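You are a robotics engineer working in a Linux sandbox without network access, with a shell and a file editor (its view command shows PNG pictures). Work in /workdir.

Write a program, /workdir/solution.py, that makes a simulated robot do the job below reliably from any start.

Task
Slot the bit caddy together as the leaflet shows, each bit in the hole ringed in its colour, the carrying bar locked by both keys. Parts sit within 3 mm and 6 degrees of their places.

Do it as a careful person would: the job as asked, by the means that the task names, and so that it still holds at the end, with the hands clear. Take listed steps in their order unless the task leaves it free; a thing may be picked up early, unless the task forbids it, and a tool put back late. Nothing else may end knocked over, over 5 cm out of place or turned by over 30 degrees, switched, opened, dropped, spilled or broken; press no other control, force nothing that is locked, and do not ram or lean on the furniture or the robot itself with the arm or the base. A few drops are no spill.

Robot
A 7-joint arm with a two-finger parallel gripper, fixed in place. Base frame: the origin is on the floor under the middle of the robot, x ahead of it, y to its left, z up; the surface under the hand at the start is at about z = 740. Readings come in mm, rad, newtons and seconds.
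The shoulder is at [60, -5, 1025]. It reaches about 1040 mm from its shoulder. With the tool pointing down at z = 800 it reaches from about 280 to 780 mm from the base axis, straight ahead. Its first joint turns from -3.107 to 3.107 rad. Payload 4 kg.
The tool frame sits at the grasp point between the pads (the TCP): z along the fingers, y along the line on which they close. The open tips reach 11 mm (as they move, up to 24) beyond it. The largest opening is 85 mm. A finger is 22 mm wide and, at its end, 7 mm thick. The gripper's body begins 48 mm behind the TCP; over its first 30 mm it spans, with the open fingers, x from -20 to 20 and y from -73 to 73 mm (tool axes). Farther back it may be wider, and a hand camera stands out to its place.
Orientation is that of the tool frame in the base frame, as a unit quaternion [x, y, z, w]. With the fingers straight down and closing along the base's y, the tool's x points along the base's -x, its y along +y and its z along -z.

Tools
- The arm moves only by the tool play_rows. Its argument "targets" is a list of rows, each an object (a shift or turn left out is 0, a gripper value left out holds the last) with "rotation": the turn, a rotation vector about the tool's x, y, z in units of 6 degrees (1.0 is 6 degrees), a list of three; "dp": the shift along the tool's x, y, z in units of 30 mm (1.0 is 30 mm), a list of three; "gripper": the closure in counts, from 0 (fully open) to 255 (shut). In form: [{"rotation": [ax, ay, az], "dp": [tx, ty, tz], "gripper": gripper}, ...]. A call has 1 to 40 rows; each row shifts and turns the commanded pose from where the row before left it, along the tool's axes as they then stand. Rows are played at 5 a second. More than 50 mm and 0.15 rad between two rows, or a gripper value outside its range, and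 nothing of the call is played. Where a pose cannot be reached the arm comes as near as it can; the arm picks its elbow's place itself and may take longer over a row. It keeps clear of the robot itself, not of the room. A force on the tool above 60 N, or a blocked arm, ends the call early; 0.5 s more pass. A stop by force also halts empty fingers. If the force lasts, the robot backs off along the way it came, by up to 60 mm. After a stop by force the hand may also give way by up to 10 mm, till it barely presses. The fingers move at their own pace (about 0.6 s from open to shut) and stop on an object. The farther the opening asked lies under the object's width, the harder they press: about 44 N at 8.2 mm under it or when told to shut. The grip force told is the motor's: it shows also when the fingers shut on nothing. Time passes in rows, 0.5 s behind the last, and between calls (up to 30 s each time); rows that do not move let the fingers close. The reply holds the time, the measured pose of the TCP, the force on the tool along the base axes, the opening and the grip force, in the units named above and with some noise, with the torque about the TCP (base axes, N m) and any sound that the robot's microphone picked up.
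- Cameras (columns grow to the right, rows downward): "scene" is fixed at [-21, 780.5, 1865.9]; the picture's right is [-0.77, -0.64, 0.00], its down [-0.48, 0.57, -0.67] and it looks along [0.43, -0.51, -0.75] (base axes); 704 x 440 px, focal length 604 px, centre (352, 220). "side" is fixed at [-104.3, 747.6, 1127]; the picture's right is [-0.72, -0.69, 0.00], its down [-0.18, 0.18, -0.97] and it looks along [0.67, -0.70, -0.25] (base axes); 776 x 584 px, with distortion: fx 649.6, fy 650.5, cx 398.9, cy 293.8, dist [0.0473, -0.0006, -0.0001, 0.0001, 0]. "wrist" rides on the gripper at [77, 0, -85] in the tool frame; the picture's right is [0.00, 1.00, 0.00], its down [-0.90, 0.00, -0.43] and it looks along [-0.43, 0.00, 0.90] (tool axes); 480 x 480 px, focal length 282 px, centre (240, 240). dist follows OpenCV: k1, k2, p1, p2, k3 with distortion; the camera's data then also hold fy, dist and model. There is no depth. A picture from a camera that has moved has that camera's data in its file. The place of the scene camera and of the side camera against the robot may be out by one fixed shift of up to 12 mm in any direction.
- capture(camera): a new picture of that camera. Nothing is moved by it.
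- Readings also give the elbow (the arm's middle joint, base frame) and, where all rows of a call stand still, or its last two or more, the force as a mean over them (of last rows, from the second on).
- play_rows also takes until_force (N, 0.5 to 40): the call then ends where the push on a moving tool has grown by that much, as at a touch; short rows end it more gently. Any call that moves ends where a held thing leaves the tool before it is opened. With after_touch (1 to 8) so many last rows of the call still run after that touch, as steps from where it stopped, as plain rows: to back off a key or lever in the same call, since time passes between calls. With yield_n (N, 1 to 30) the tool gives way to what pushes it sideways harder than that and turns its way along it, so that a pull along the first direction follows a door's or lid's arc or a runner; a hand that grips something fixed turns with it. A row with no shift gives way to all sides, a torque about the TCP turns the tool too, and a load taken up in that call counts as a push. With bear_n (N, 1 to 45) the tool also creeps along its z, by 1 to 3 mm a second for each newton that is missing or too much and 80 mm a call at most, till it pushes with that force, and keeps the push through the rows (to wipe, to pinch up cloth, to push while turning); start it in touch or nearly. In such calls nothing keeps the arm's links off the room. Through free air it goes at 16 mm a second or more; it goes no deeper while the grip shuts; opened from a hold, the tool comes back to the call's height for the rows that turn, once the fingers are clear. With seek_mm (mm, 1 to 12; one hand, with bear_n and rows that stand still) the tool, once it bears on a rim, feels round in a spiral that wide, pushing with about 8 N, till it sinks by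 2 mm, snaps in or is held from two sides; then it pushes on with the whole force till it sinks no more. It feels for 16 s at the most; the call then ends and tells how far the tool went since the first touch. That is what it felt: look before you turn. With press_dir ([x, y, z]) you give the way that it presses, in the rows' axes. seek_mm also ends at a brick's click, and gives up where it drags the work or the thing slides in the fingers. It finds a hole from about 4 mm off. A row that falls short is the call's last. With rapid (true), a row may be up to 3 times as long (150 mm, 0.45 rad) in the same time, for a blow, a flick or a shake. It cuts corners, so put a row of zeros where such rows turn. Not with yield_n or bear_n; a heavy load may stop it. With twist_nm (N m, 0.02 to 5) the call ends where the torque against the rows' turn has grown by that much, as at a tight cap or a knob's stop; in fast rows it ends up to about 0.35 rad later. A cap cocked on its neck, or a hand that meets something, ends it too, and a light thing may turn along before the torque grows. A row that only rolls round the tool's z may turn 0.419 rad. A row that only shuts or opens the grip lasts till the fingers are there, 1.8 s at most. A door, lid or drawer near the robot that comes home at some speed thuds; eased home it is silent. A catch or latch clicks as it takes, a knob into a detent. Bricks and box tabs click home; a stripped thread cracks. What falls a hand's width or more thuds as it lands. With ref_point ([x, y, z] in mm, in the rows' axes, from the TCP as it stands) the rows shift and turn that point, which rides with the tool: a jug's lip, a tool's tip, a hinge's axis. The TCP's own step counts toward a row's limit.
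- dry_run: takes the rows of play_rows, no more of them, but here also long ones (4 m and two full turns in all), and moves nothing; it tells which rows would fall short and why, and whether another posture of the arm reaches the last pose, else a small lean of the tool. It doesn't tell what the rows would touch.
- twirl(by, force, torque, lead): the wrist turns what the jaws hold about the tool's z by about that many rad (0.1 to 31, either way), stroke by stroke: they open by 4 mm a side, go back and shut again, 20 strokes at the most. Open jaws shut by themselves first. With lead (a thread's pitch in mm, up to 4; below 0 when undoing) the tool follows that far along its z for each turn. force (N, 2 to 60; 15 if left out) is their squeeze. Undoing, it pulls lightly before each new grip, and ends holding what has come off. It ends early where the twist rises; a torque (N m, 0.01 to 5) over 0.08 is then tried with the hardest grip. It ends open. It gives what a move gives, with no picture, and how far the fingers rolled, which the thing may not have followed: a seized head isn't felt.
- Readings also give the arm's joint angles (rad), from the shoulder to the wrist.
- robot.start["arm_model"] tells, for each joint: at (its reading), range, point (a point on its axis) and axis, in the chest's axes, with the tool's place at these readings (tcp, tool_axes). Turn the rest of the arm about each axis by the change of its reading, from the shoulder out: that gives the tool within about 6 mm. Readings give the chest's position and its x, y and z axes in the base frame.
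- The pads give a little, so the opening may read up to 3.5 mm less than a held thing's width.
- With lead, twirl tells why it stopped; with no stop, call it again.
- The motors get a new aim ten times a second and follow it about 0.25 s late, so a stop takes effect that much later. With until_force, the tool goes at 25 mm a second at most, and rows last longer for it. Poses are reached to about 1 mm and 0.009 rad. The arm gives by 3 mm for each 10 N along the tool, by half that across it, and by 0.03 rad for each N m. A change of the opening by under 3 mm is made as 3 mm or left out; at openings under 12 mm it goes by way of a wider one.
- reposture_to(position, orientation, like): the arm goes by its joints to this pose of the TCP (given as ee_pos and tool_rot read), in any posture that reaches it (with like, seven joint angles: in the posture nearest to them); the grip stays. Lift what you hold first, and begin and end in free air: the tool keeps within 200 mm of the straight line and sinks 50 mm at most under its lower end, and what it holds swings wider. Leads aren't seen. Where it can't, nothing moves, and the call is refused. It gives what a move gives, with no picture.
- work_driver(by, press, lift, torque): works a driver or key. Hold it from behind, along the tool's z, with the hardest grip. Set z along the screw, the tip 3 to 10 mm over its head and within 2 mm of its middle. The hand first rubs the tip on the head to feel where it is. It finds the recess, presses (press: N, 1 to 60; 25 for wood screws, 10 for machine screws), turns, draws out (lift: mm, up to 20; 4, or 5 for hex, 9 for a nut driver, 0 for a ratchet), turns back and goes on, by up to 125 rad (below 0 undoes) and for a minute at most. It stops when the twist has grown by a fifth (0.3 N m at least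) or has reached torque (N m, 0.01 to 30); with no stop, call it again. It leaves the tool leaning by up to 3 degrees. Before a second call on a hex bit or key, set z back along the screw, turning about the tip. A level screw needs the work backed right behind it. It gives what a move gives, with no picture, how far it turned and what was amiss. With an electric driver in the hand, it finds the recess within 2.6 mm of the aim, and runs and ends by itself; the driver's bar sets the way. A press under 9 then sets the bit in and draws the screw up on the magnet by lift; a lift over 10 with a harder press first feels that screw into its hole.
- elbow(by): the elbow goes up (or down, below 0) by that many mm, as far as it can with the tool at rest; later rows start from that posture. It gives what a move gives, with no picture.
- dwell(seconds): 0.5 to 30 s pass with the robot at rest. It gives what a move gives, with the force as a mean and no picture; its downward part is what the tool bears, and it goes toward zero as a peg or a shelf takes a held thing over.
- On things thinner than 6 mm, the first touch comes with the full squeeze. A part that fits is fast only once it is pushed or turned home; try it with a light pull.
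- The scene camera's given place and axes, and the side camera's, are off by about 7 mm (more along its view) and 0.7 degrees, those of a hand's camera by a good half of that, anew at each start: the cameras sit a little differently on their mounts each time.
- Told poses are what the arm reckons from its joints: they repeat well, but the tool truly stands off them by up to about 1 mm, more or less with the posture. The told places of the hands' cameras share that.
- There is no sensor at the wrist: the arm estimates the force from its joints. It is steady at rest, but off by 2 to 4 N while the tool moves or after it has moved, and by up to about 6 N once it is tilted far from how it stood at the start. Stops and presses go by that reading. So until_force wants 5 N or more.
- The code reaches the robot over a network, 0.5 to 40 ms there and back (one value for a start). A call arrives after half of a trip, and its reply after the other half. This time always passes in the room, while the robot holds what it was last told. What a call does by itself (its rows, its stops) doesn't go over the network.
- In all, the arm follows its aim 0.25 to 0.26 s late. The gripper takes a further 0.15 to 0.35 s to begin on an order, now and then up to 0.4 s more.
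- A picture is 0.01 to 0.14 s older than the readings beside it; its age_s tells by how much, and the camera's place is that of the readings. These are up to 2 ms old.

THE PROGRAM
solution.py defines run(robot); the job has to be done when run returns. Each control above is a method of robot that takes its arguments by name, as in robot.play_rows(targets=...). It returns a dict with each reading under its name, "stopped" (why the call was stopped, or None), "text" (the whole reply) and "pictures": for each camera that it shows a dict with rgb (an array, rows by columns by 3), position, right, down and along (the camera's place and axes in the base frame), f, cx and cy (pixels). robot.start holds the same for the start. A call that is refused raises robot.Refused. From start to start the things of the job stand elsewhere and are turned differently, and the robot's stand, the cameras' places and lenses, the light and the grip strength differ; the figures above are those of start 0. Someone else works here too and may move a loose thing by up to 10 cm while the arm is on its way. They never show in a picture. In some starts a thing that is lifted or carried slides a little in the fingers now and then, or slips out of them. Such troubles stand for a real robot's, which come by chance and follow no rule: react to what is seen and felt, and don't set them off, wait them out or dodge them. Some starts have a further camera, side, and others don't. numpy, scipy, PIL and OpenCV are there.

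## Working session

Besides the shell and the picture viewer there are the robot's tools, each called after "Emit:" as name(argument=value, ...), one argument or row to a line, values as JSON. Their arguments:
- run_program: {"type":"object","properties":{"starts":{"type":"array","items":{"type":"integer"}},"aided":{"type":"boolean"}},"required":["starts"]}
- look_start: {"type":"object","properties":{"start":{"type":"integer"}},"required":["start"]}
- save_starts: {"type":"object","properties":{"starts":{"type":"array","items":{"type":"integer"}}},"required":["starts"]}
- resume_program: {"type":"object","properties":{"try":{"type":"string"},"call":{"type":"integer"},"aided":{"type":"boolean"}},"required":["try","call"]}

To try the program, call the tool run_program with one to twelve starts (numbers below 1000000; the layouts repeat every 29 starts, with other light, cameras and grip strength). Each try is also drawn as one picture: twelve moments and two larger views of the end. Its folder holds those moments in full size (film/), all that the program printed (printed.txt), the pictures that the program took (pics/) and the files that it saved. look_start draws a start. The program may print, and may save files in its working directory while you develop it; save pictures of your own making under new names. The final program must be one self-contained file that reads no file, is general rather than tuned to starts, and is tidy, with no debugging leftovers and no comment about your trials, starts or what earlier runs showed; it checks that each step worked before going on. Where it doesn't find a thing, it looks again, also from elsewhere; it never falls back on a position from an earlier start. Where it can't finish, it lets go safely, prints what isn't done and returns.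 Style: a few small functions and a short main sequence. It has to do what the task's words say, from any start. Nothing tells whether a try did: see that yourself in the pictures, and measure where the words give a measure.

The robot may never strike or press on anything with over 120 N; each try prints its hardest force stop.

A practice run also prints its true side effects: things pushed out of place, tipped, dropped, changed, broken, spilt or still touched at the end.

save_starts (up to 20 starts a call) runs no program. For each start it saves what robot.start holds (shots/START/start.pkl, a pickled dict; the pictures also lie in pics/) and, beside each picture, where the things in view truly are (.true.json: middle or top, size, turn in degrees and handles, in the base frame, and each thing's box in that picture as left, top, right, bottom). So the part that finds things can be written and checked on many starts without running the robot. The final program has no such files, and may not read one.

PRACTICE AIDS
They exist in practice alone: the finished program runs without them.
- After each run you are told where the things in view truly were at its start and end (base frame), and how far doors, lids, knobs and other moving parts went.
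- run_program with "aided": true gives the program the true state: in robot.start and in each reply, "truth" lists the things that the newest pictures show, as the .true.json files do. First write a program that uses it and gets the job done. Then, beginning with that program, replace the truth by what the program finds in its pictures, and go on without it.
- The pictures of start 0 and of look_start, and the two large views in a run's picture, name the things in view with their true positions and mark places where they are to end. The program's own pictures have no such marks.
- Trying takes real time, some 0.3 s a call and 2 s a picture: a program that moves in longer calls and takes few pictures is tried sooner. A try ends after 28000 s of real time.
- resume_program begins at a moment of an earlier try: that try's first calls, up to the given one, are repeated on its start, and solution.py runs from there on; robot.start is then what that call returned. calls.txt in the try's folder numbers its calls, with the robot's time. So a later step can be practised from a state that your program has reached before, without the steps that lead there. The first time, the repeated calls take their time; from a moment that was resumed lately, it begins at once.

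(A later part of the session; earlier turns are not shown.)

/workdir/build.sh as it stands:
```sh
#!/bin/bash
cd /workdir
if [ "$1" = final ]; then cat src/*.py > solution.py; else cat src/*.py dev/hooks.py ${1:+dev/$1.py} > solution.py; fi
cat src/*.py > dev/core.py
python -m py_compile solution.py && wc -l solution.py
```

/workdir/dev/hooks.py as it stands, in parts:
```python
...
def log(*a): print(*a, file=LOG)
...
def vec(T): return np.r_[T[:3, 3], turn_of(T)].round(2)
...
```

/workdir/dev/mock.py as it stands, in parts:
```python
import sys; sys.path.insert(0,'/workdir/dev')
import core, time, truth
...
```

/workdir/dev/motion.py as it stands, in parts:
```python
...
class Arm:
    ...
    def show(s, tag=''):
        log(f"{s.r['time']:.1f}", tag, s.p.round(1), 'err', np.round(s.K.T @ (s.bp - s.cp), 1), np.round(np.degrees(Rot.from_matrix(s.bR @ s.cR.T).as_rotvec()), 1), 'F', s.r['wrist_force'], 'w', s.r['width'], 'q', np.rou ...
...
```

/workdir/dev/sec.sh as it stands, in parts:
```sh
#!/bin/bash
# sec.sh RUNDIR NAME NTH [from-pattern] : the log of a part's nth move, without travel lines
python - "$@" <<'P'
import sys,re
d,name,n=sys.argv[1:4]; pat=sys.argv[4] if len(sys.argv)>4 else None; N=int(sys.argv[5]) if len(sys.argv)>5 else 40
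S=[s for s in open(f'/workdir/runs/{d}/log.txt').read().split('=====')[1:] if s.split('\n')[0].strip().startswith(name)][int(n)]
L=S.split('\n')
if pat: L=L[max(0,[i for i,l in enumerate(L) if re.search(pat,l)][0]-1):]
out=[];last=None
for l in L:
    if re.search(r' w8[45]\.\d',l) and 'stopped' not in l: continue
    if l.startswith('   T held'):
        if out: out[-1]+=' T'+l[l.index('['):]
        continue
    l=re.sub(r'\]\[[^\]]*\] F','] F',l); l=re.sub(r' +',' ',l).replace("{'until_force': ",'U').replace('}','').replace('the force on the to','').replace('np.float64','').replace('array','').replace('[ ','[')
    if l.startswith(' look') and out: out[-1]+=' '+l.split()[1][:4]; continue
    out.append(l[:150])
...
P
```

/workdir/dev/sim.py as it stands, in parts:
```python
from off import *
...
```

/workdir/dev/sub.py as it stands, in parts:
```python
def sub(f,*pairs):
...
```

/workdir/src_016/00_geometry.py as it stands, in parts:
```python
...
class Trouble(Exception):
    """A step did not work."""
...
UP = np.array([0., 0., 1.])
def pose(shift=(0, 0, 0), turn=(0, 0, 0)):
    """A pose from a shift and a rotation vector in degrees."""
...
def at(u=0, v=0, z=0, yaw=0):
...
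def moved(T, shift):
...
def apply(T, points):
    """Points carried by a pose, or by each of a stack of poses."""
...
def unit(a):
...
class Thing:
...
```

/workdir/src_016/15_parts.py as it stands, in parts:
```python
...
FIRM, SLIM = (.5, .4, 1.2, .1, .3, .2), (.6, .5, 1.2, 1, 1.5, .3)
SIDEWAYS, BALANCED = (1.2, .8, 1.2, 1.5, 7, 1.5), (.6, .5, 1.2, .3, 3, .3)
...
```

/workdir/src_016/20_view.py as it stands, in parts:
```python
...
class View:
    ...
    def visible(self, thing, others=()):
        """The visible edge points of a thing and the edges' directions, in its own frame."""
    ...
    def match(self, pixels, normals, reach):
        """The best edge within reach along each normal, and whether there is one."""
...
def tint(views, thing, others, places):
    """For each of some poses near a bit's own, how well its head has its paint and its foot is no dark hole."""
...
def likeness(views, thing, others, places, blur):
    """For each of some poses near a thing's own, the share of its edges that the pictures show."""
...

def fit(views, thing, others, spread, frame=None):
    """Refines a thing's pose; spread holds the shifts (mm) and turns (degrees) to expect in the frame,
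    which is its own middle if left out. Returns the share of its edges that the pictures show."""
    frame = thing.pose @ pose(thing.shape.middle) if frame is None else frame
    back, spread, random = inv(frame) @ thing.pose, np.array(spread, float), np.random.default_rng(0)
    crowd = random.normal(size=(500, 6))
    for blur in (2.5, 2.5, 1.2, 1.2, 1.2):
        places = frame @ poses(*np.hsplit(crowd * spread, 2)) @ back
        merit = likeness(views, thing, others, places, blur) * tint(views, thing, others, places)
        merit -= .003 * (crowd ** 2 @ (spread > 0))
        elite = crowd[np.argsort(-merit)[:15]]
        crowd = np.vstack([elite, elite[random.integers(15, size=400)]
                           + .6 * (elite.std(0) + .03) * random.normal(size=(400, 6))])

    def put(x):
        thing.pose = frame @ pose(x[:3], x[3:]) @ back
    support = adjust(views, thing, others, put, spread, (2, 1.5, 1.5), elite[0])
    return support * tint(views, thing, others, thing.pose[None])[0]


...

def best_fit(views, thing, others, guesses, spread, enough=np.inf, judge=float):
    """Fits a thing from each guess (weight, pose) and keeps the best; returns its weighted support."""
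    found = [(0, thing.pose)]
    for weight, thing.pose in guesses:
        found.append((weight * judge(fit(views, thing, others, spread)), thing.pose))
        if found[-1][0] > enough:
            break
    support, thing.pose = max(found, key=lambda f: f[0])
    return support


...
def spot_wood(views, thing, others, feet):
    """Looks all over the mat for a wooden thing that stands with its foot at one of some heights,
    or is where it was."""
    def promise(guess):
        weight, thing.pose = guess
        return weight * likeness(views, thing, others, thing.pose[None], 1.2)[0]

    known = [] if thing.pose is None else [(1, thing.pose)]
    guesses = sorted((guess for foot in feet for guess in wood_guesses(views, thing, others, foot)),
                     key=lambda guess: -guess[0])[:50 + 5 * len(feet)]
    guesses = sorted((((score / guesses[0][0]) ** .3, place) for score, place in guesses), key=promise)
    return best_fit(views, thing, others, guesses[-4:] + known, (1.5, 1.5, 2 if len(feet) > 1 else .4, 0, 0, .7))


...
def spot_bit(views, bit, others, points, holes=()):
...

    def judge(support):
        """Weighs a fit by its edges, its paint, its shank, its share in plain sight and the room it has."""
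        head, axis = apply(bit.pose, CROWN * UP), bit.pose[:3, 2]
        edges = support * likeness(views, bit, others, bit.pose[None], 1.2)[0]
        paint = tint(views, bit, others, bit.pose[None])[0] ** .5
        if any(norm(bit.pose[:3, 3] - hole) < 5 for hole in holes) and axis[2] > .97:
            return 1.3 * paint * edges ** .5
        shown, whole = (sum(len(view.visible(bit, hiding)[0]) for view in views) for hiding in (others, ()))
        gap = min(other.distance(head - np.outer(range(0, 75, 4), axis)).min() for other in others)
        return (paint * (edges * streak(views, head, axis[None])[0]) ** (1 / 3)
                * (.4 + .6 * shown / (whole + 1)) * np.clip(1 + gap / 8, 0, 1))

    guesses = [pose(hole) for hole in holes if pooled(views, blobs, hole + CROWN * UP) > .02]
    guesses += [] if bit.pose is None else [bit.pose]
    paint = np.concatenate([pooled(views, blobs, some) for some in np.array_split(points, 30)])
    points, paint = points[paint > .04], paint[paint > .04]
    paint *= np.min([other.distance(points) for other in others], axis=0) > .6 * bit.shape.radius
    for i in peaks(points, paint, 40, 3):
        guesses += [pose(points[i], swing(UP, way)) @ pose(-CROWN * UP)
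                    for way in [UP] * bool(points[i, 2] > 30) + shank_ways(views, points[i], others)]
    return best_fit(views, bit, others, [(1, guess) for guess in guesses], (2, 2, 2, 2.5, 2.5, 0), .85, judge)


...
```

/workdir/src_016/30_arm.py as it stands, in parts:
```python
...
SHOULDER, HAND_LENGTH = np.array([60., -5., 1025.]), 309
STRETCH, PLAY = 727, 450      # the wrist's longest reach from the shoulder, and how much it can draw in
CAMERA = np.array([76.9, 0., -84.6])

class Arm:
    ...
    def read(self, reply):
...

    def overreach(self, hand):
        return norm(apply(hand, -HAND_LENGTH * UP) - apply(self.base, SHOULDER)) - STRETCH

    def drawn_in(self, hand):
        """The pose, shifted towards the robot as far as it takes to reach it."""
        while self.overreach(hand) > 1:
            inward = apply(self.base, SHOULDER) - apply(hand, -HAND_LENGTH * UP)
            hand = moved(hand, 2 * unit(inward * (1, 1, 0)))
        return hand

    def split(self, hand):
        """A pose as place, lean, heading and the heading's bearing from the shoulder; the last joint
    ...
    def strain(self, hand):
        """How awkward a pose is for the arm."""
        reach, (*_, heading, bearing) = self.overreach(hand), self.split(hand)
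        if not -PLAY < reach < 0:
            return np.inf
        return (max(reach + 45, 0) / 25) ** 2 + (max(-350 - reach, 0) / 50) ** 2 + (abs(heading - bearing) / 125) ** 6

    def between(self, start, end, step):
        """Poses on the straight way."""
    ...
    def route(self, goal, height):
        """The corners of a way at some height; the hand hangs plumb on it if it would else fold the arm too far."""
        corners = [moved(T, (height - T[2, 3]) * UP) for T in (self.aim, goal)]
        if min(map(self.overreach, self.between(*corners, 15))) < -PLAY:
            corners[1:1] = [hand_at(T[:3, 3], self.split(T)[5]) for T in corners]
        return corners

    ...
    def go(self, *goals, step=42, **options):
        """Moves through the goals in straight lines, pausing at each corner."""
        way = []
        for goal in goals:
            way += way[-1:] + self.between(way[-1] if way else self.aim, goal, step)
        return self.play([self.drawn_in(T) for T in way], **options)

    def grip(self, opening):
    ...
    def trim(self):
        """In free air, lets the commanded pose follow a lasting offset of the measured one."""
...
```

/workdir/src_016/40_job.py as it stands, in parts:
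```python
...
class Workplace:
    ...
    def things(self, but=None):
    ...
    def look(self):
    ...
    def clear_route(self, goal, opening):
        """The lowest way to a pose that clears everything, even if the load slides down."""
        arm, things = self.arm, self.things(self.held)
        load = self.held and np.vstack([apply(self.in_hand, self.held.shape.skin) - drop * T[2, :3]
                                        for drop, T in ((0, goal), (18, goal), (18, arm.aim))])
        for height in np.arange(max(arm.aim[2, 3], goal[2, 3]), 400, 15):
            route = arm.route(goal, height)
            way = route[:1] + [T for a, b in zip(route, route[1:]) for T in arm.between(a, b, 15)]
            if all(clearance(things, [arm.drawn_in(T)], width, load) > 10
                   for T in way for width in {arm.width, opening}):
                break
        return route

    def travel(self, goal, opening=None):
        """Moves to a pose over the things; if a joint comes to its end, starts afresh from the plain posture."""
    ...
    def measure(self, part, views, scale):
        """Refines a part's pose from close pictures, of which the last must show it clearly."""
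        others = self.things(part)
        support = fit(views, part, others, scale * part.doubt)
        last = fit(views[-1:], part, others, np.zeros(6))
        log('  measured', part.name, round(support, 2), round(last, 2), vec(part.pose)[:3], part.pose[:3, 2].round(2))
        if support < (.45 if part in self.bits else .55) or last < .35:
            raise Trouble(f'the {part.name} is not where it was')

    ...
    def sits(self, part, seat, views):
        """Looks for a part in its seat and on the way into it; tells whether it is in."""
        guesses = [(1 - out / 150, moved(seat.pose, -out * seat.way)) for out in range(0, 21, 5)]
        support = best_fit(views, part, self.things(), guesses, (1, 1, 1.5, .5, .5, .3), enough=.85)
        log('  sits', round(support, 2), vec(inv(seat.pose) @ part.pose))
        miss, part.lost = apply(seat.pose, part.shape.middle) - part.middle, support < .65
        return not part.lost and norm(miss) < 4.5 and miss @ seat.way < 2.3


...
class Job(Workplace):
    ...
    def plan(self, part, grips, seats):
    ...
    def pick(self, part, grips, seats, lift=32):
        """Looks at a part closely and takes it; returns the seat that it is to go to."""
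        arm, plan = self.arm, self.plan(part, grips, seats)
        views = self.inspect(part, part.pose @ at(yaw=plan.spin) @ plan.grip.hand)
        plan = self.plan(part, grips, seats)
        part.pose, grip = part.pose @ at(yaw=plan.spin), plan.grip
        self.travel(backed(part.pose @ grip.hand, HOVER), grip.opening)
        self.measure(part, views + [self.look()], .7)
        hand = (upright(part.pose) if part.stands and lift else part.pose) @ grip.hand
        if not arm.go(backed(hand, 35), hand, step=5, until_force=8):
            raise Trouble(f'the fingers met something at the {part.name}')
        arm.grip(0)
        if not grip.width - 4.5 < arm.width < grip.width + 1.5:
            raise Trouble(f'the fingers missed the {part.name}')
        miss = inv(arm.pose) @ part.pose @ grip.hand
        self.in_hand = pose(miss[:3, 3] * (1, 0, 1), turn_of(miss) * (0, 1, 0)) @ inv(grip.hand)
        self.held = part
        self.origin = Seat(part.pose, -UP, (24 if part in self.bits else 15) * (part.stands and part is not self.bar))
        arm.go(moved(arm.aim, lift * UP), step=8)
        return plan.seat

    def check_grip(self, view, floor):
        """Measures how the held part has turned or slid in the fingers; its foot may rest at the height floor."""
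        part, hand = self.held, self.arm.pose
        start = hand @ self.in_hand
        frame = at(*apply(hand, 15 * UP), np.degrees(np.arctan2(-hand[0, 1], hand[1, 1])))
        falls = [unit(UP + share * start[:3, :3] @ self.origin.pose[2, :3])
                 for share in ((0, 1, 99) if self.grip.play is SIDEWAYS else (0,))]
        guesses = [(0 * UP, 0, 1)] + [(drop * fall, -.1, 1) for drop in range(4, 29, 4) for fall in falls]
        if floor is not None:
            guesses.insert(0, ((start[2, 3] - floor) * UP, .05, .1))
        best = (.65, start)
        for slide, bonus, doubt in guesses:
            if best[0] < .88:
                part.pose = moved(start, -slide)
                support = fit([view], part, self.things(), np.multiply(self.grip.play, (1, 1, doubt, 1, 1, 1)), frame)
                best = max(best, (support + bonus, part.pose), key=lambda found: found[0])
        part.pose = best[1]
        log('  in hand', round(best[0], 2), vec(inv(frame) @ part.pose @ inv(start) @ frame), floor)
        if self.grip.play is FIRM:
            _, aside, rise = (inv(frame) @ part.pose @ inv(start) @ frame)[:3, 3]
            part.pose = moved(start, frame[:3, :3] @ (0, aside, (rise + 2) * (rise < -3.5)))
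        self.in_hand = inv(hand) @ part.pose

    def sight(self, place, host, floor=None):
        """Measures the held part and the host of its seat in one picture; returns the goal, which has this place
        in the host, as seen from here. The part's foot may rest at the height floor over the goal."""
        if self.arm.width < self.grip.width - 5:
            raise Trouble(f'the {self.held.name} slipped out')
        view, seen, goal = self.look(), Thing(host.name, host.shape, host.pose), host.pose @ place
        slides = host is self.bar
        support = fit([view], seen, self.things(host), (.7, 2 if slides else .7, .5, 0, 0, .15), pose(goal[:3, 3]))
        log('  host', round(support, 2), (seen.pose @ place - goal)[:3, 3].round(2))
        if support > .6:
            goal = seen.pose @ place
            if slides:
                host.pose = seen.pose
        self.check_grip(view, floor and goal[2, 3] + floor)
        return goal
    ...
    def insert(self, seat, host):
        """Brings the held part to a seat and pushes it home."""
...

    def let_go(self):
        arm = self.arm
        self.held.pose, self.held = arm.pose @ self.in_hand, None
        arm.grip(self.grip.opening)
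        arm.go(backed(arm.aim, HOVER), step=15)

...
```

```bash
cd /workdir; dev/sec.sh 016_start290 gable 0 "w8\.[0-9] " 12; echo; dev/sec.sh 016_start290 gable 1 "w8\.[0-9] " 9; echo; dev/sec.sh 016_start299 tenoned 0 "w8\.[0-9] " 22; echo; ls runs | grep 253; dev/sec.sh 015_start253 gable 0 "w8\.[0-9] " 9;  dev/sec.sh 015_start253 gable 1 "w8\.[0-9] " 9
```

```text
 460.9 n12 [-58.2 424.1 101.6] e[0.6 -0.3 -0.8] F[0. 1. 1.] w20.8 U8 
 462.3 n2 [-58.4 424.4 101.9] e[0.4 0. -0.5] F[0. 1. 1.] w8.8 
 463.8 n5 [-59. 424.5 134.8] e[-0.2 0.1 0.4] F[2. 1. 0.] w8.8  T[-4.3 -0.3 52.4] 0
 470.5 n30 [-3.5 -111.3 144.6] e[0.6 0.7 -0.9] F[-1. -0. 1.] w8.8 q[-0.3 0.5 -0.2 1.7 0.1 0.8 0.1]  T[-4.4  0.6 51.2] 0 v070 T[-4.4  0.6 51.2] 0
 host 1.0 [-0.11 0.18 0.13]
 in hand 0.91 [0.19 0.07 -1. 0.09 -0.24 -0.2 ] None
 471.5 n1 [-3.6 -111.4 145. ] e[0.6 0.3 0.3] F[-1. -0. 1.] w8.8  T[-4.4  0.4 51.6] 0
 475.2 n15 [-3.5 -111.3 115.7] e[0.7 0.4 0. ] F[-2. -2. 1.] w8.8 U12  T[-3.3  0.5 51.5] 0
 pecks 1 [0. -0. 0.]
 476.8 n5 [-3.2 -111.9 106.4] e[1. -0.2 4.7] F[-1. 0. 8.] w8.8 U12  T[-3.8  0.1 52.1] 0
 left 0.7
 478.5 n2 [-3.3 -111.9 106.5] e[0.9 -0.2 4.8] F[2. 0. 1.] w20.4 

 497.5 n11 [-54.6 369.3 100. ] e[0.2 -0.2 0.3] F[1. 1. 1.] w20.8 U8 
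 498.8 n2 [-54.5 369.3 100. ] e[0.3 -0.2 0.3] F[1. 1. 1.] w8.8 
 500.1 n4 [-54.9 369.5 132.2] e[-0.1 -0. 0.5] F[0. 0. 2.] w8.8  T[ 3.5 -0.8 81.8] 0
 503.5 n14 [1.7 112.8 153.7] e[1.8 0.8 9. ] F[-3. -1. 18.] w8.8 q[0.2 0.6 -0.2 1.4 0.2 1.1 -0.4]  T[ 4.6 -0.5 80.3] 1
 504.6 n3 [0.7 112.1 241.2] e[0.8 0.1 -8.8] F[-0. 0. 0.] w8.8  T[ 5.  -0.  80.8] 1
 509.7 n13 [-0.1 112.4 153. ] e[-0. 0.4 8.3] F[-5. -3. 18.] w8.8 q[0.3 0.6 0. 1.5 -0. 1.1 -0.3]  T[ 4.5 -0.6 79.6] 2
 510.8 n3 [0.2 111.8 241.2] e[0.3 -0.2 -8.8] F[1. -0. -0.] w8.8  T[ 4.7 -0.2 79.8] 1
TROUBLE the arm was stopped on its way
 516.9 n19 [-54.8 368.9 134.4] e[-0.3 -0.8 -0.6] F[0. -0. 1.] w8.8 q[0.7 0.8 -0. 1.1 0. 1.2 -0.8]  T[ 4.4 -1.3 80. ] 1 v076 T[ 4.4 -1.3 80. ] 1

 438.9 n11 [132.6 5.4 28.2] e[0.3 -0. -0.4] F[-2. 1. 2.] w20.4 U8 
 440.2 n2 [132.6 5.4 28.4] e[0.3 -0. -0.2] F[-1. 1. 2.] w8.8 
 441.5 n4 [132.7 5. 60.9] e[0.4 -0.4 0.3] F[-1. 0. -1.] w8.8  T[-6.6  0.7 50.9] 1
 445.5 n16 [-1.4 3.2 79.5] e[0.5 -0.7 5.7] F[-2. 1. 14.] w8.8 q[0.7 1.1 1.4 1.6 -1. 1.3 -0.4]  T[-7.1  0.3 49.4] 0
 447.4 n7 [1.8 4.3 79.6] e[1.8 -0. 5.8] F[-0. 0. 14.] w9.2 U20  T[-6.9  0.2 49.5] 0 v062 T[-6.9  0.2 49.5] 0
 host 1.0 [-0.35 1.05 -0.85]
 in hand 0.8 [0.8 -0.03 -29.16 -0.02 -0.09 0.16] None
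 449.5 n4 [0.4 5.6 103.9] e[0.5 0.2 -2. ] F[-1. 1. -2.] w8.8  T[-6.8  0.2 49.9] 0
 453.4 n18 [0.3 5. 79.3] e[0.4 -0.4 9.2] F[-1. 0. 3.] w8.8 U12 stopped in row 17:   T[-6.2  0.1 49.4] 0 v063 T[-6.2  0.1 49.4] 0
 host 1.0 [-0.52 0.86 -0.72]
 in hand 0.92 [0.33 0.1 0.92 -0.03 -0.15 0.12] -0.7154875629263913
 454.4 n1 [-0.2 5.3 82.7] e[0.2 -0.1 -0.5] F[0. -3. 1.] w8.8  T[-6.2 -0.4 49.8] 0
 456.6 n7 [0.4 4.4 79.2] e[0.8 -1. 9. ] F[-0. -2. 1.] w8.8 U12 stopped in row 7: o  T[-6.9  0.3 50.2] 1
 457.3 n1 [-0.5 5. 82.9] e[-0.1 -0.4 -0.3] F[-0. -3. -2.] w8.8  T[-6.5  0.4 49.9] 1
 459.2 n7 [-0.1 4.6 79.3] e[0.3 -0.8 9.1] F[0. -1. 2.] w8.8 U12 stopped in row 7: o  T[-6.7  0.8 50.3] 1
 460.0 n1 [0.1 4.9 82.1] e[0.5 -0.5 -1.1] F[-2. -1. -2.] w8.8  T[-6.6  0.9 50.1] 1
 461.8 n7 [-0.1 4.3 79.2] e[0.3 -1.1 9. ] F[1. -3. 1.] w8.8 U12 stopped in row 7: o  T[-6.8  1.  50.2] 1
 462.5 n1 [-1. 5. 82.8] e[-0.2 0.2 -0.4] F[1. -3. -1.] w8.8  T[-6.2  0.9 49.9] 1
 464.4 n7 [0. 4.4 79. ] e[0.8 -0.4 8.8] F[-1. -2. 3.] w8.8 U12 stopped in row 6: o  T[-6.6  1.  50. ] 1 v064 T[-6.6  1.  50. ] 1
 host 1.0 [-0.34 1.07 -0.61]
 in hand 0.89 [0.5 -0.08 1.38 0.01 -0.48 0.08] -0.6069189270275857
 465.4 n1 [-0.4 4.9 82.8] e[-0.7 -0.9 -0.5] F[-1. -3. -1.] w8.8 

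012_start253
014_start253
015_start253
 122.7 n2 [-58.2 425.7 101.2] e[-0.3 0.1 0.5] F[0. 0. 1.] w9.1 
 124.0 n4 [-58.3 426. 133. ] e[-0.3 0.4 0.3] F[-0. -1. -1.] w8.8  T[-10.1   1.   78.5] 0
 131.7 n31 [-2.2 -111.5 147. ] e[2. 0.5 0.5] F[0. -1. -2.] w8.8 q[-0.4 0.6 -0.5 1.5 0.3 0.9 -0.1]  T[-11.5   0.5  78.3] 1 v022 T[-11.5   0.5  78.3] 1
 host 1.0 [0.02 -0.49 0.31]
 in hand 0.69 [0.81 0.22 -18.1 0.01 -0.43 -0.02] None
 134.3 n2 [-4. -111.9 162. ] e[0.2 0.5 -1.4] F[1. 0. -1.] w8.8  T[-11.2   0.4  78.4] 0
 138.0 n16 [-3.4 -112. 134.2] e[0.8 0.4 1.3] F[-2. 0. 5.] w8.8 U12  T[-10.8   0.2  78.6] 0
 pecks 1 [0. -0. 0.]
 139.3 n5 [-3.8 -112.1 134.1] e[0.4 0.3 15.2] F[-1. -0. 2.] w8.8 U12 stopped in row 4: o  T[-10.6   1.1  78.6] 0Traceback (most recent call last):
  File "<stdin>", line 5, in <module>
IndexError: list index out of range
```

```bash
cd /workdir; cat > dev/slides2.py <<'E'
import sys,re,glob,numpy as np
H={'gable':74,'tenoned':30,'side':20,'divider':20,'key':21.75,'bar':9}
num=lambda s:np.array([float(x) for x in re.findall(r'-?\d+\.?\d*',s)])
for d in sorted(sum((glob.glob(f'/workdir/runs/{r}_start*') for r in sys.argv[1:]),[])):
    try: L=open(d+'/log.txt').read().split('=====')[1:]
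    except: continue
    out=[];n=0
    for k,sec in enumerate(L):
        lines=sec.split('\n'); name=lines[0].split()[0]; prev=None; call=''; i=0; t0=None
        for l in lines:
            if l.startswith('  plan'):
                m=re.findall(r'\[([^\]]*)\]',l); p,z=num(m[0]),num(m[1]); exp=(np.array([0,0,H.get(name,43.5)])-p)@z
            if re.match(r' \d+\.\d n',l):
                call=l
                if 'left the t' in l: out.append(f'#{k}{name[:6]}:OUT@{i}')
            if l.startswith('   T held') and name[:4] in l:
                m=re.search(r'\[(.*)\] (\d+)',l); v=num(m.group(1)); i+=1
                if i==1:
                    n+=1
                    if v[2]-exp>3.5: out.append(f'#{k}{name[:6]}@lift:{v[2]-exp:.0f}')
                elif v[2]-prev[2]>3.5 and not re.search(r' w0\.0',call) and abs(float(re.search(r' w([\d.]+)',call).group(1))-w)<2: out.append(f'#{k}{name[:6]}@{i}{"u" if "until" in call else ""}:{v[2]-prev[2]:.0f}')
                prev=v
                if i==1: w=float(re.search(r' w([\d.]+)',call).group(1))
    if out or n>8: print(d.split('/')[-1],n,*out)
E
python dev/slides2.py 012 014 015 016
```

```text
012_start250 13
014_start135 22
014_start235 22
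014_start239 20
014_start242 10 #6divide:OUT@1 #9divide:OUT@1
014_start249 29
014_start250 18
014_start252 23 #3blue:OUT@45 #4blue@2:4 #17blue@lift:12 #23bar:OUT@0
014_start253 20 #6gable@2:6 #9side@2:4
015_start242 2 #0gable@lift:4
015_start253 2 #0gable@lift:27
016_start290 21 #3green:OUT@1 #7gable@lift:31 #12divide@lift:15
016_start291 21 #9side@2:5
016_start292 18
016_start294 20
016_start295 21
016_start296 20
016_start298 18
016_start299 25 #6tenone@lift:27 #6tenone@66:4 #23yellow@2:5
016_start301 22 #3gable@5u:6
016_start302 22 #10side@lift:18 #13divide@2:4 #16blue@lift:16
```

```bash
cd /workdir; for n in divider "side rail" "tenoned" gable key; do echo "== $n"; for d in runs/016_start* runs/014_start242; do python - "$d" "$n" <<'P'
import sys,re
for s in open(sys.argv[1]+'/log.txt').read().split('=====')[1:]:
    if s.strip().startswith(sys.argv[2]):
        p=[l for l in s.split('\n') if l.startswith('  plan')]
        if p: print(re.sub(' +',' ',' '.join(re.findall(r'\[[^\]]*\]',p[-1])[:2])))
P
done | sort | uniq -c | sort -rn | head -6; done; dev/sec.sh 014_start242 divider 0 plan 2 | cut -c1-120
```

```text
== divider
     29 [-29.38 0. 43.77] [ 0.34 0. -0.94]
     11 [-25.25 0. 43.03] [ 0.17 0. -0.98]
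== side rail
     19 [-4.25 0. 43.03] [ 0.17 0. -0.98]
      3 [-8.38 0. 43.77] [ 0.34 0. -0.94]
== tenoned
     11 [-4.25 0. 54.03] [ 0.17 0. -0.98]
      2 [ 0. 0. 52.49] [ 0. 0. -1.]
== gable
     14 [ -4.25 0. 126.03] [ 0.17 0. -0.98]
     10 [ 0. 0. 124.49] [ 0. 0. -1.]
== key
     20 [ 0. 8. 47.03] [ 0. 0. -1.]
 divider
 plan 3.3 w 9 [-29.38 0. 43.77] [0.34 0. -0.94] src [-85. 262. 20. -0. -20. -0. 37.] dst [-29. -56. 44. 0. -20. 0. -2.] 
```

```bash
cd /workdir
cat > /tmp/e1.py <<'E'
import sys; sys.path.insert(0,'/workdir/dev')
from sub import sub
sub('20_view.py',
'''def fit(views, thing, others, spread, frame=None):
    """Refines a thing's pose; spread holds the shifts (mm) and turns (degrees) to expect in the frame,
    which is its own middle if left out. Returns the share of its edges that the pictures show."""
''','''def fit(views, thing, others, spread, frame=None, painted=False):
    """Refines a thing's pose; spread holds the shifts (mm) and turns (degrees) to expect in the frame, which is
    its own middle if left out. Returns the share of its edges that the pictures show, weighed by paint if asked."""
''',
'''        merit = likeness(views, thing, others, places, blur) * tint(views, thing, others, places)
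''','''        merit = likeness(views, thing, others, places, blur) * (tint(views, thing, others, places) if painted else 1)
''',
'''    return support * tint(views, thing, others, thing.pose[None])[0]
''','''    return support * (tint(views, thing, others, thing.pose[None])[0] if painted else 1)
''',
'''def best_fit(views, thing, others, guesses, spread, enough=np.inf, judge=float):
    """Fits a thing from each guess (weight, pose) and keeps the best; returns its weighted support."""
    found = [(0, thing.pose)]
    for weight, thing.pose in guesses:
        found.append((weight * judge(fit(views, thing, others, spread)), thing.pose))
''','''def best_fit(thing, guesses, refine, enough=np.inf):
    """Refines a thing's pose from each guess (weight, pose) and keeps the best; returns its weighted support."""
    found = [(0, thing.pose)]
    for weight, thing.pose in guesses:
        found.append((weight * refine(), thing.pose))
''',
'''    return best_fit(views, thing, others, guesses[-4:] + known, (1.5, 1.5, 2 if len(feet) > 1 else .4, 0, 0, .7))
''','''    spread = (1.5, 1.5, 2 if len(feet) > 1 else .4, 0, 0, .7)
    return best_fit(thing, guesses[-4:] + known, lambda: fit(views, thing, others, spread))
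''',
'''    def judge(support):
        """Weighs a fit by its edges, its paint, its shank, its share in plain sight and the room it has."""
''','''    def refine():
        """Weighs a fit by its edges, its paint, its shank, its share in plain sight and the room it has."""
        support = fit(views, bit, others, (2, 2, 2, 2.5, 2.5, 0), painted=True)
''',
'''    return best_fit(views, bit, others, [(1, guess) for guess in guesses], (2, 2, 2, 2.5, 2.5, 0), .85, judge)
''','''    return best_fit(bit, [(1, guess) for guess in guesses], refine, .85)
''')
sub('30_arm.py',
'''STRETCH, PLAY = 727, 450      # the wrist's longest reach from the shoulder, and how much it can draw in
''','''UPPER_ARM, FOREARM = 420.8, 314.3
FOLDED, STRETCHED = 277, 727      # the wrist's least and greatest distance from the shoulder
''',
'''    def overreach(self, hand):
        return norm(apply(hand, -HAND_LENGTH * UP) - apply(self.base, SHOULDER)) - STRETCH
''','''    def wrist(self, hand):
        """The wrist's place for a pose, from the shoulder."""
        return apply(hand, -HAND_LENGTH * UP) - apply(self.base, SHOULDER)

    def overreach(self, hand):
        """How much too far away a pose is. Where the wrist would bend by over 114 degrees, the elbow has to help."""
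        wrist = self.wrist(hand)
        bend = max(np.arccos(np.clip(unit(wrist) @ hand[:3, 2], -1, 1)) - np.radians(114), 0)
        reach = FOREARM * np.cos(bend) + np.sqrt(UPPER_ARM ** 2 - (FOREARM * np.sin(bend)) ** 2)
        return norm(wrist) - min(reach, STRETCHED)
''',
'''        while self.overreach(hand) > 1:
            inward = apply(self.base, SHOULDER) - apply(hand, -HAND_LENGTH * UP)
            hand = moved(hand, 2 * unit(inward * (1, 1, 0)))
        return hand
''','''        while self.overreach(hand) > 1 and norm(self.wrist(hand)[:2]) > 50:
            hand = moved(hand, -2 * unit(self.wrist(hand) * (1, 1, 0)))
        return hand
''',
'''        reach, (*_, heading, bearing) = self.overreach(hand), self.split(hand)
        if not -PLAY < reach < 0:
            return np.inf
        return (max(reach + 45, 0) / 25) ** 2 + (max(-350 - reach, 0) / 50) ** 2 + (abs(heading - bearing) / 125) ** 6
''','''        far, near, (*_, heading, bearing) = self.overreach(hand), FOLDED - norm(self.wrist(hand)), self.split(hand)
        if max(far, near) > 0:
            return np.inf
        return (max(far + 45, 0) / 25) ** 2 + (max(near + 100, 0) / 50) ** 2 + (abs(heading - bearing) / 125) ** 6
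''',
'''        if min(map(self.overreach, self.between(*corners, 15))) < -PLAY:
''','''        if min(norm(self.wrist(T)) for T in self.between(*corners, 15)) < FOLDED:
''',
'''        """Moves through the goals in straight lines, pausing at each corner."""
        way = []
        for goal in goals:
            way += way[-1:] + self.between(way[-1] if way else self.aim, goal, step)
''','''        """Moves through the goals in straight lines, pausing at each."""
        way = []
        for goal in goals:
            way += self.between(way[-1] if way else self.aim, goal, step) + [goal]
''')
sub('40_job.py',
'''((0, goal), (18, goal), (18, arm.aim))''','''((0, goal), (25, goal), (25, arm.aim))''',
'''        last = fit(views[-1:], part, others, np.zeros(6))
''','''        last = fit(views[-1:], Thing(part.name, part.shape, part.pose), others, .4 * part.doubt)
''',
'''        support = best_fit(views, part, self.things(), guesses, (1, 1, 1.5, .5, .5, .3), enough=.85)
''','''        support = best_fit(part, guesses, lambda: fit(views, part, self.things(), (1, 1, 1.5, .5, .5, .3)), .85)
''')
E
python /tmp/e1.py; cat dev/sub.py; grep -h "pecks" runs/016_*/log.txt | awk '{print $2}' | sort -n | uniq -c | tr '\n' ';'; python - <<'E'
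import glob,re,collections
h=collections.defaultdict(list)
for f in glob.glob('/workdir/runs/01[456]_*/log.txt'):
    for s in open(f).read().split('=====')[1:]:
        n=s.split()[0]; p=re.findall(r'pecks (\d+)',s); 
        if p: h[n if n in('gable','tenoned','side','divider','bar','key') else ('stand' if "'until_force': 7" in s else 'bit')].append(int(p[0]))
for k,v in h.items(): print(k,sorted(collections.Counter(v).items()))
E
```

```text
def sub(f,*pairs):
    f='/workdir/src/'+f; s=open(f).read()
    for a,b in zip(pairs[::2],pairs[1::2]):
        assert s.count(a)==1,(f,a,s.count(a))
        s=s.replace(a,b)
    open(f,'w').write(s)
    224 1;     13 2;      1 3;      1 6;      1 9;stand [(1, 47), (2, 5), (3, 1), (5, 1), (6, 1), (9, 1), (13, 3), (14, 1), (21, 1)]
gable [(1, 40), (2, 4), (4, 1)]
tenoned [(1, 18), (2, 1)]
side [(1, 35), (2, 1)]
divider [(1, 49), (2, 3), (3, 1)]
bit [(1, 134), (2, 7), (6, 1)]
bar [(1, 33), (4, 1), (31, 1)]
key [(1, 38), (2, 3), (9, 1)]
```

```bash
cd /workdir; cat > /tmp/e2.py <<'E'
import sys,re; sys.path.insert(0,'/workdir/dev')
from sub import sub
s=open('/workdir/src/40_job.py').read()
a=s.index("        arm.go(moved(arm.aim, lift * UP), step=8)"); b=s.index("    def let_go(self):")
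new='''        arm.go(moved(arm.aim, lift * UP), step=8)
        self.check_hold()
        return plan.seat

    def check_hold(self):
        """Makes sure that a part that has just been lifted is still well between the fingers."""
        in_hand = self.in_hand
        if self.origin.depth:
            self.check_grip(self.look())
        if self.arm.width < self.grip.width - 5 or self.slid(-UP) > 10:
            raise Trouble(f'the {self.held.name} slipped')
        self.in_hand = in_hand

    def slid(self, way):
        """How far the held part seems to have slid that way in the fingers."""
        shift = self.arm.pose @ (self.in_hand - inv(self.grip.hand)) @ np.r_[self.held.shape.middle, 1]
        return max(shift[:3] @ way, 0)

    def check_grip(self, view, floors=()):
        """Measures how the held part has turned or slid in the fingers. If it has touched something, floors holds
        the heights of the rim and the bottom that it may rest on."""
        part, hand, play, things = self.held, self.arm.pose, self.grip.play, self.things()
        start, shown = part.pose, len(view.visible(part, things)[0])
        frame = at(*apply(hand, 15 * UP), np.degrees(np.arctan2(-hand[0, 1], hand[1, 1])))
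        falls = [unit(UP + share * start[:3, :3] @ self.origin.pose[2, :3])
                 for share in ((0, 1, 99) if play is SIDEWAYS else (0,))]
        guesses = [(1, start)] + [(.88, moved(start, -drop * fall)) for drop in range(4, 33, 4) for fall in falls]
        if floors:
            guesses = [(weight, moved(start, (height - start[2, 3]) * UP))
                       for weight, height in zip((1.05, .88, .95), (*floors, start[2, 3]))]

        def refine():
            spread = np.multiply(play, (1, 1, .1 if floors else 1, 1, 1, 1))
            support = fit([view], part, things, spread, frame, painted=play is SIDEWAYS)
            return support * min(len(view.visible(part, things)[0]) / (shown + 1), 1) ** .5

        support = best_fit(part, guesses, refine, .88)
        log('  in hand', round(support, 2), vec(inv(frame) @ part.pose @ inv(start) @ frame), bool(floors))
        if support > .65:
            if play is FIRM:
                _, aside, rise = (inv(frame) @ part.pose @ inv(start) @ frame)[:3, 3]
                part.pose = moved(start, frame[:3, :3] @ (0, aside, rise * (abs(rise) > 3.5)))
            self.in_hand = inv(hand) @ part.pose

    def sight(self, place, host, depth=0):
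        """Measures the held part and the host of its seat in one picture; returns the goal, which has this place
        in the host, as seen from here. Given the seat's depth, the part rests on its rim or its bottom."""
        if self.arm.width < self.grip.width - 5:
            raise Trouble(f'the {self.held.name} slipped out')
        view, seen, goal = self.look(), Thing(host.name, host.shape, host.pose), host.pose @ place
        slides = host is self.bar
        support = fit([view], seen, self.things(host), (.7, 2 if slides else .7, .5, 0, 0, .15), pose(goal[:3, 3]))
        log('  host', round(support, 2), (seen.pose @ place - goal)[:3, 3].round(2))
        if support > .6:
            goal = seen.pose @ place
            if slides:
                host.pose = seen.pose
        self.check_grip(view, (goal[2, 3] + depth, goal[2, 3]) if depth else ())
        return goal

    def aim_at(self, goal, tip, way, misses):
        """The likeliest pose of a seat that is seen at the goal, after the held part's tip has missed its opening
        from some poses of the hand (pose, how surely). A part that lies in a gable already is swung about that."""
        sway, centre = unit(np.cross(self.arm.pose[:3, 1], way)), apply(goal, tip)
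        grid = np.array(list(product(np.arange(-6, 6.1, .2), np.arange(-4, 4.1, .2))))
        offsets = grid @ [sway, np.cross(way, sway)]
        belief = 1 / (1 + (norm(grid / (.6 + self.grip.play[4] / 5, .65), axis=1)) ** 2) ** 2
        for hand, surety in misses:
            distance = norm(np.cross(centre + offsets - apply(hand @ self.in_hand, tip), way), axis=1)
            belief *= 1 - surety * np.exp(-(distance / .65) ** 4)
        offset, hinge = offsets[belief.argmax()], np.inf if self.origin.way[2] else 224
        return pose(centre + offset, np.degrees(np.cross(way, offset)) / hinge) @ moved(goal, -centre)

    def enter(self, seat, host):
        """Feels the held part into the opening of its seat, peck by peck; returns the seat's pose as it was found."""
        arm, way, depth = self.arm, seat.way, seat.depth
        forward, place = way @ seat.pose[:3, :3], inv(host.pose) @ seat.pose
        tip = forward * (self.held.shape.corners @ forward).max()
        gently = self.grip.play in (SIDEWAYS, BALANCED) or host is self.bar
        seen, misses = self.sight(place, host), []

        def way_left():
            return (apply(seen, tip) - apply(arm.pose @ self.in_hand, tip)) @ way

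        for peck in range(24 if gently else 12):
            trial = self.aim_at(seen, tip, way, [(host.pose @ hand, surety) for hand, surety in misses])
            hand = trial @ inv(self.in_hand)
            if hand[:3, 2] @ (seat.pose @ self.grip.hand)[:3, 2] < .94 or hand[2, 2] > 0:
                raise Trouble(f'the {self.held.name} has turned in the fingers')
            arm.go(moved(hand, -way * max(way_left() + 3 * (peck > 0), depth + 3)), step=10)
            arm.trim()
            arm.go(moved(hand, (10 + self.slid(way) - depth) * way),
                   step=1.2 if gently else 2, until_force=7 if gently else 12)
            if way_left() + self.slid(way) < depth - 7:
                log('  pecks', peck + 1)
                return trial
            misses.append((inv(host.pose) @ hand, .3))
            if peck in (0, 4, 11, 18) or host is self.bar:
                seen = self.sight(place, host, depth * -way[2])
            misses.append((inv(host.pose) @ arm.pose, .9))
            if way_left() < 6:
                log('  pecks', peck + 1, 'bottom')
                return trial
        raise Trouble(f'the {self.held.name} does not go in')

    def slide_to(self, goal, force, step):
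        """Moves the held part to a pose, unless something pushes back twice."""
        for _ in range(2):
            if self.arm.go(goal @ inv(self.in_hand), step=step, until_force=force):
                break

    def approach(self, seat):
        """Brings the held part before a seat, farther from it if it touches there; returns the hand's pose."""
        hover = moved(seat.pose @ inv(self.in_hand), -(seat.depth + seat.lead) * seat.way)
        if self.origin.way[2]:
            self.travel(moved(seat.swerve @ hover, 15 * UP))
        if not self.arm.go(seat.swerve @ hover, hover, step=4, until_force=15):
            hover = moved(hover, -14 * seat.way)
            self.arm.go(seat.swerve @ hover, hover, step=4, until_force=15)
        return hover

    def insert(self, seat, host):
        """Brings the held part to a seat and pushes it home."""
        arm, way, hover = self.arm, seat.way, self.approach(seat)
        try:
            goal = self.enter(seat, host) if seat.depth else self.sight(inv(host.pose) @ seat.pose, host)
        except Trouble:
            arm.go(moved(arm.aim, (hover - arm.aim)[:3, 3] @ way * way), hover, step=8)
            raise
        if not way[2]:
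            self.slide_to(goal, 10, 5)
        elif seat.depth:
            arm.go(moved(goal @ inv(self.in_hand), (4 + self.slid(way)) * way), step=3, until_force=12)
        else:
            self.slide_to(moved(goal, 1.5 * way), 8, 2)
        log('  left', round((goal - arm.pose @ self.in_hand)[:3, 3] @ way, 1))

'''
open('/workdir/src/40_job.py','w').write(s[:a]+new+s[b:])
E
python /tmp/e2.py; ./build.sh t3; cat dev/mock.py | head -50; OMP_NUM_THREADS=1 timeout 500 python dev/mock.py 3 | tail -5
```

```text
1521 solution.py
import sys; sys.path.insert(0,'/workdir/dev')
import core, time, truth
from core import *
np.set_printoptions(suppress=True, linewidth=220)
core.vec=lambda T: np.r_[T[:3, 3], turn_of(T)].round(1)
core.STATE={}
VERB=len(sys.argv)>2
core.log=lambda *a: print(*a) if (VERB or 'plan' in str(a[0]) or '===' in str(a[0]) or 'TROUBLE' in str(a[0])) else None
NOM=[at(-55,370,MAT),at(-55,425,MAT),at(133,0,MAT,90),at(70,310,MAT,90),at(130,310,MAT,90),at(-55,209,MAT),at(-55,262,MAT),at(-55,315,MAT)]+[at(*h,MAT) for h in ((65,-341),(-5,-279),(65,-217),(-5,-403),(-5,-217),(65,-403),(-5,-341),(65,-279))]+[at(-133,0,-14,90),at(-105,-250,MAT),at(-105,-320,MAT)]
class Robot:
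    class Refused(Exception): pass
    def __init__(s):
        s.T=hand_at((500,-200,1040),180); s.w=85; s.t=0; s.job=None; s.start=s.reply()
    def reply(s): return {'ee_pos':s.T[:3,3].copy(),'tool_rot':Rotation.from_matrix(s.T[:3,:3]).as_quat(),'width':s.w,'stopped':None,'joint angles':[0,0,0,0,0,1,0]}
    def play_rows(s,targets,**o):
        assert 1<=len(targets)<=40
        for r in targets:
            assert norm(r['dp'])*30<=50, r
            assert norm(r['rotation'])*6<=8.59 or (abs(r['rotation'][0])+abs(r['rotation'][1])<1e-6), r
            s.T=s.T@pose(np.array(r['dp'])*30,np.array(r['rotation'])*6); s.t+=.2
            if 'gripper' in r:
                s.w=85.3-r['gripper']/3
                if r['gripper']==255 and getattr(s.job,'lastplan',None): s.w=s.job.lastplan.grip.width
        s.t+=.5
        return s.reply()
s=int(sys.argv[1])
r=Robot(); job=Job(r); r.job=job
o,yaw=truth.kit(s); job.arm.rebase(at(*o,yaw)); job.arm.white=np.zeros(3)
job.arm.look=lambda: None
core.fit=lambda *a,**k: .95
for p,T in zip(job.parts,NOM): p.pose,p.lost=T,False
job.block.pose=at(30,-310,MAT); job.holder.pose=at(-105,-285,MAT)
_p=job.plan
def plan(*a):
    t=time.time(); job.lastplan=_p(*a); return job.lastplan
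job.plan=plan
t0=time.time()
job.survey(LOOKOUTS); print('survey',r.t, [round(job.arm.overreach(eye_at(p))) for p in LOOKOUTS], round(job.arm.overreach(eye_at((-70,0,320)))))
for p in job.parts: job.assemble(p)
print('done',r.t,time.time()-t0)
survey 35.799999999999976 [-179, -68, -173, -311, -384, -226, -209, -360, -254, -129, -7, -107] -359
===== gable
  plan 0.7 w 9 [ -4.3   0.  126. ] [ 0.17  0.   -0.98] src [-59. 370. 102.   0. -10.   0.  38.] dst [  -4. -112.  106.    0.  -10.    0.  -14.] 20
  plan 0.7 w 9 [ -4.3   0.  126. ] [ 0.17  0.   -0.98] src [-59. 370. 102.   0. -10.   0.  38.] dst [  -4. -112.  106.    0.  -10.    0.  -14.] 20Traceback (most recent call last):
  File "/workdir/dev/mock.py", line 39, in <module>
    for p in job.parts: job.assemble(p)
                        ~~~~~~~~~~~~^^^
  File "/workdir/dev/core.py", line 1435, in assemble
    if not self.persist(part, lambda part: part.home, 7):
           ~~~~~~~~~~~~^^^^^^^^^^^^^^^^^^^^^^^^^^^^^^^^^
  File "/workdir/dev/core.py", line 1426, in persist
    self.advance(part)
    ~~~~~~~~~~~~^^^^^^
  File "/workdir/dev/core.py", line 1414, in advance
    move(part)
    ~~~~^^^^^^
  File "/workdir/dev/core.py", line 1376, in slot
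    seat = self.pick(part, part.grips, part.seats)
  File "/workdir/dev/core.py", line 1184, in pick
    self.check_hold()
    ~~~~~~~~~~~~~~~^^
  File "/workdir/dev/core.py", line 1191, in check_hold
    self.check_grip(self.look())
    ~~~~~~~~~~~~~~~^^^^^^^^^^^^^
  File "/workdir/dev/core.py", line 1205, in check_grip
    start, shown = part.pose, len(view.visible(part, things)[0])
                                  ^^^^^^^^^^^^
AttributeError: 'NoneType' object has no attribute 'visible'
```

```bash
cd /workdir; python - <<'E'
s=open('dev/mock.py').read()
s=s.replace("job.arm.look=lambda: None","class V:\n    def visible(s,*a): return [0]*999,\njob.arm.look=lambda: V()")
open('dev/mock.py','w').write(s)
E
OMP_NUM_THREADS=1 timeout 500 python dev/mock.py 3 | tail -4 | cut -c1-200; cat dev/test_plan4.py | head -30
```

```text
===== key
  plan 1.9 w 26 [ 0.  8. 47.] [ 0.  0. -1.] src [-105. -328.   23.    0.   -0.  -90.  -41.] dst [  -0. -130.  127.    0.   -0.  -90.  -16.] 28.5
  plan 1.9 w 26 [ 0.  8. 47.] [ 0.  0. -1.] src [-105. -328.   23.    0.   -0.  -90.  -41.] dst [  -0. -130.  127.    0.   -0.  -90.  -16.] 28.5
done 740.5000000000236 26.768776655197144
from test_stock import *
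from sim import arm_of
import sim,os
def tscene(s,noise,seed):
    j=Job.__new__(Job); j.parts=kit_parts(); j.bits,(j.bar,*j.keys)=j.parts[8:16],j.parts[16:]
    j.bench,j.plate=Thing('bench',BENCH,at()),Thing('plate',PLATE,at()); j.block,j.holder=Thing('block',BLOCK,at(30,-310,MAT)),Thing('key holder',KEY_HOLDER,at(-105,-285,MAT)); j.held=None; j.arm=arm_of(s)
    for p,T in zip(j.parts,sim.NOM): p.pose,p.lost=T,False
    W=[j.bench,j.plate,j.block]
    T=truth.bits(s); B=pickle.load(open(f'/tmp/bits{s}.pk','rb')) if os.path.exists(f'/tmp/bits{s}.pk') else None; rng=np.random.default_rng(s); r2=np.random.default_rng(seed)
    for b in j.bits:
        c,y,t=T[b.name]
        if t<10: b.pose=at(c[0],c[1],c[2]-43.5); continue
        C=[]
        for g in(1,-1):
            a=np.array([g*np.sin(np.radians(y))*np.sin(np.radians(t)),-g*np.cos(np.radians(y))*np.sin(np.radians(t)),np.cos(np.radians(t))])
            if B and (t<72 or t>100): a=B[b.name][:3,2]
            b.pose=pose(c,swing(UP,a))@pose(-43.5*UP); sk=apply(b.pose,b.shape.skin)
            if abs(W[0].distance(sk).min())<2: b.pose=moved(b.pose,-W[0].distance(sk).min()*UP)
            pen=min(o.distance(apply(b.pose,b.shape.skin)).min() for o in W[:3])
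            C.append(((a@B[b.name][:3,2] if B else min(pen,-1)+.1*rng.random()),b.pose))
        b.pose=moved(max(C,key=lambda x:x[0])[1],noise*r2.normal(size=3))
    return j
def handle(s,j):
    out=[]
    for rnd in range(2):
      for bit in sorted(j.bits,key=lambda b:-b.middle[2]):
        for k in range(3):
            if bit.stands: break
            loose=[o.middle for o in j.bits if o is not bit and not o.stands]
            seats=[Seat(pose(h),-UP,24,sum(max(100-norm(h-p),0) for p in loose)/25) for h in j.free_holes(bit)]
```

```bash
cd /workdir/dev; (OMP_NUM_THREADS=1 timeout 560 python test_plan4.py 0 0 $(seq 0 14) > /tmp/p1.txt 2>&1 &  OMP_NUM_THREADS=1 timeout 560 python test_plan4.py 0 0 $(seq 15 28) > /tmp/p2.txt 2>&1; wait); cat /tmp/p1.txt /tmp/p2.txt | cut -c1-200
```

```text
0 blu 12/shank, gre 17/pinch-lay, gre 3/head 32s
1 bla 7/shank, pur 5/head, blu 13/head-tight, gre 12/head 43s
2 pur 6/shank, gre 12/shank 13s
3 pur 6/shank, blu 11/shank, gre 19/pinch-lay, gre 3/head, bla 17/pinch-lay, bla 2/head 47s
4 blu 5/head, gre 3/head 2s
5 bla 7/shank, blu 4/head, gre 11/head 18s
6 gre 11/shank 15s
7 pur 6/shank, gre 8/head, bla 14/head-lay, bla 1/head 16s
8 blu 12/shank, gre 12/head-lay, gre 3/head 39s
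9 bla 10/shank, pur 12/shank, blu 16/pinch-lay, blu 2/head 43s
10 gre 5/head 2s
11 pur 5/head, gre 17/pinch-lay, gre 3/head 16s
12 blu 8/shank, gre 15/shank, bla 14/head-lay, bla 1/head 38s
13 gre 9/shank, blu 7/head, bla 20/head-lay, bla 1/head 58s
14 bla 2/head, blu 5/head, gre 7/shank 5s
15 pur 10/shank, blu 10/head, gre 7/head 49s
16 blu 7/head, gre 17/pinch-lay, gre 3/head, bla 12/head-lay, bla 1/head 36s
17 pur 18/pinch-lay, pur 1/head, blu 13/head-lay, blu 2/head, gre 18/pinch-lay, gre 3/head, bla 16/pinch-lay, bla 1/head 62s
18 blu 8/shank, gre 9/head 7s
19 gre 7/head, bla 11/shank, pur 18/pinch-lay, pur 2/head, blu 3/head 40s
20 bla 6/shank, pur 6/shank, blu 12/head, gre 17/head-lay, gre 3/head 39s
21 pur 7/head, blu 18/head-lay, blu 2/head, gre 10/head 53s
22 blu 4/head, bla 12/head-lay, bla 1/head, gre 12/head-lay, gre 4/head 58s
23 pur 2/head, blu 18/pinch-lay, blu 3/head, gre 4/head 34s
24 pur 8/shank, blu 4/head, gre 16/pinch-lay, gre 4/head 22s
25 pur 3/head, bla 10/shank, blu 4/head, gre 16/head-lay, gre 4/head 30s
26 pur 9/shank, blu 13/shank, gre 5/head 19s
27 bla 10/shank, blu 11/shank, gre 17/head-lay, gre 4/head 51s
28 pur 11/shank, blu 16/pinch-lay, blu 2/head, gre 3/head, bla 12/head-lay, bla 1/head 55s
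```

```bash
cd /workdir; ./build.sh t3
```

```text
1521 solution.py
```

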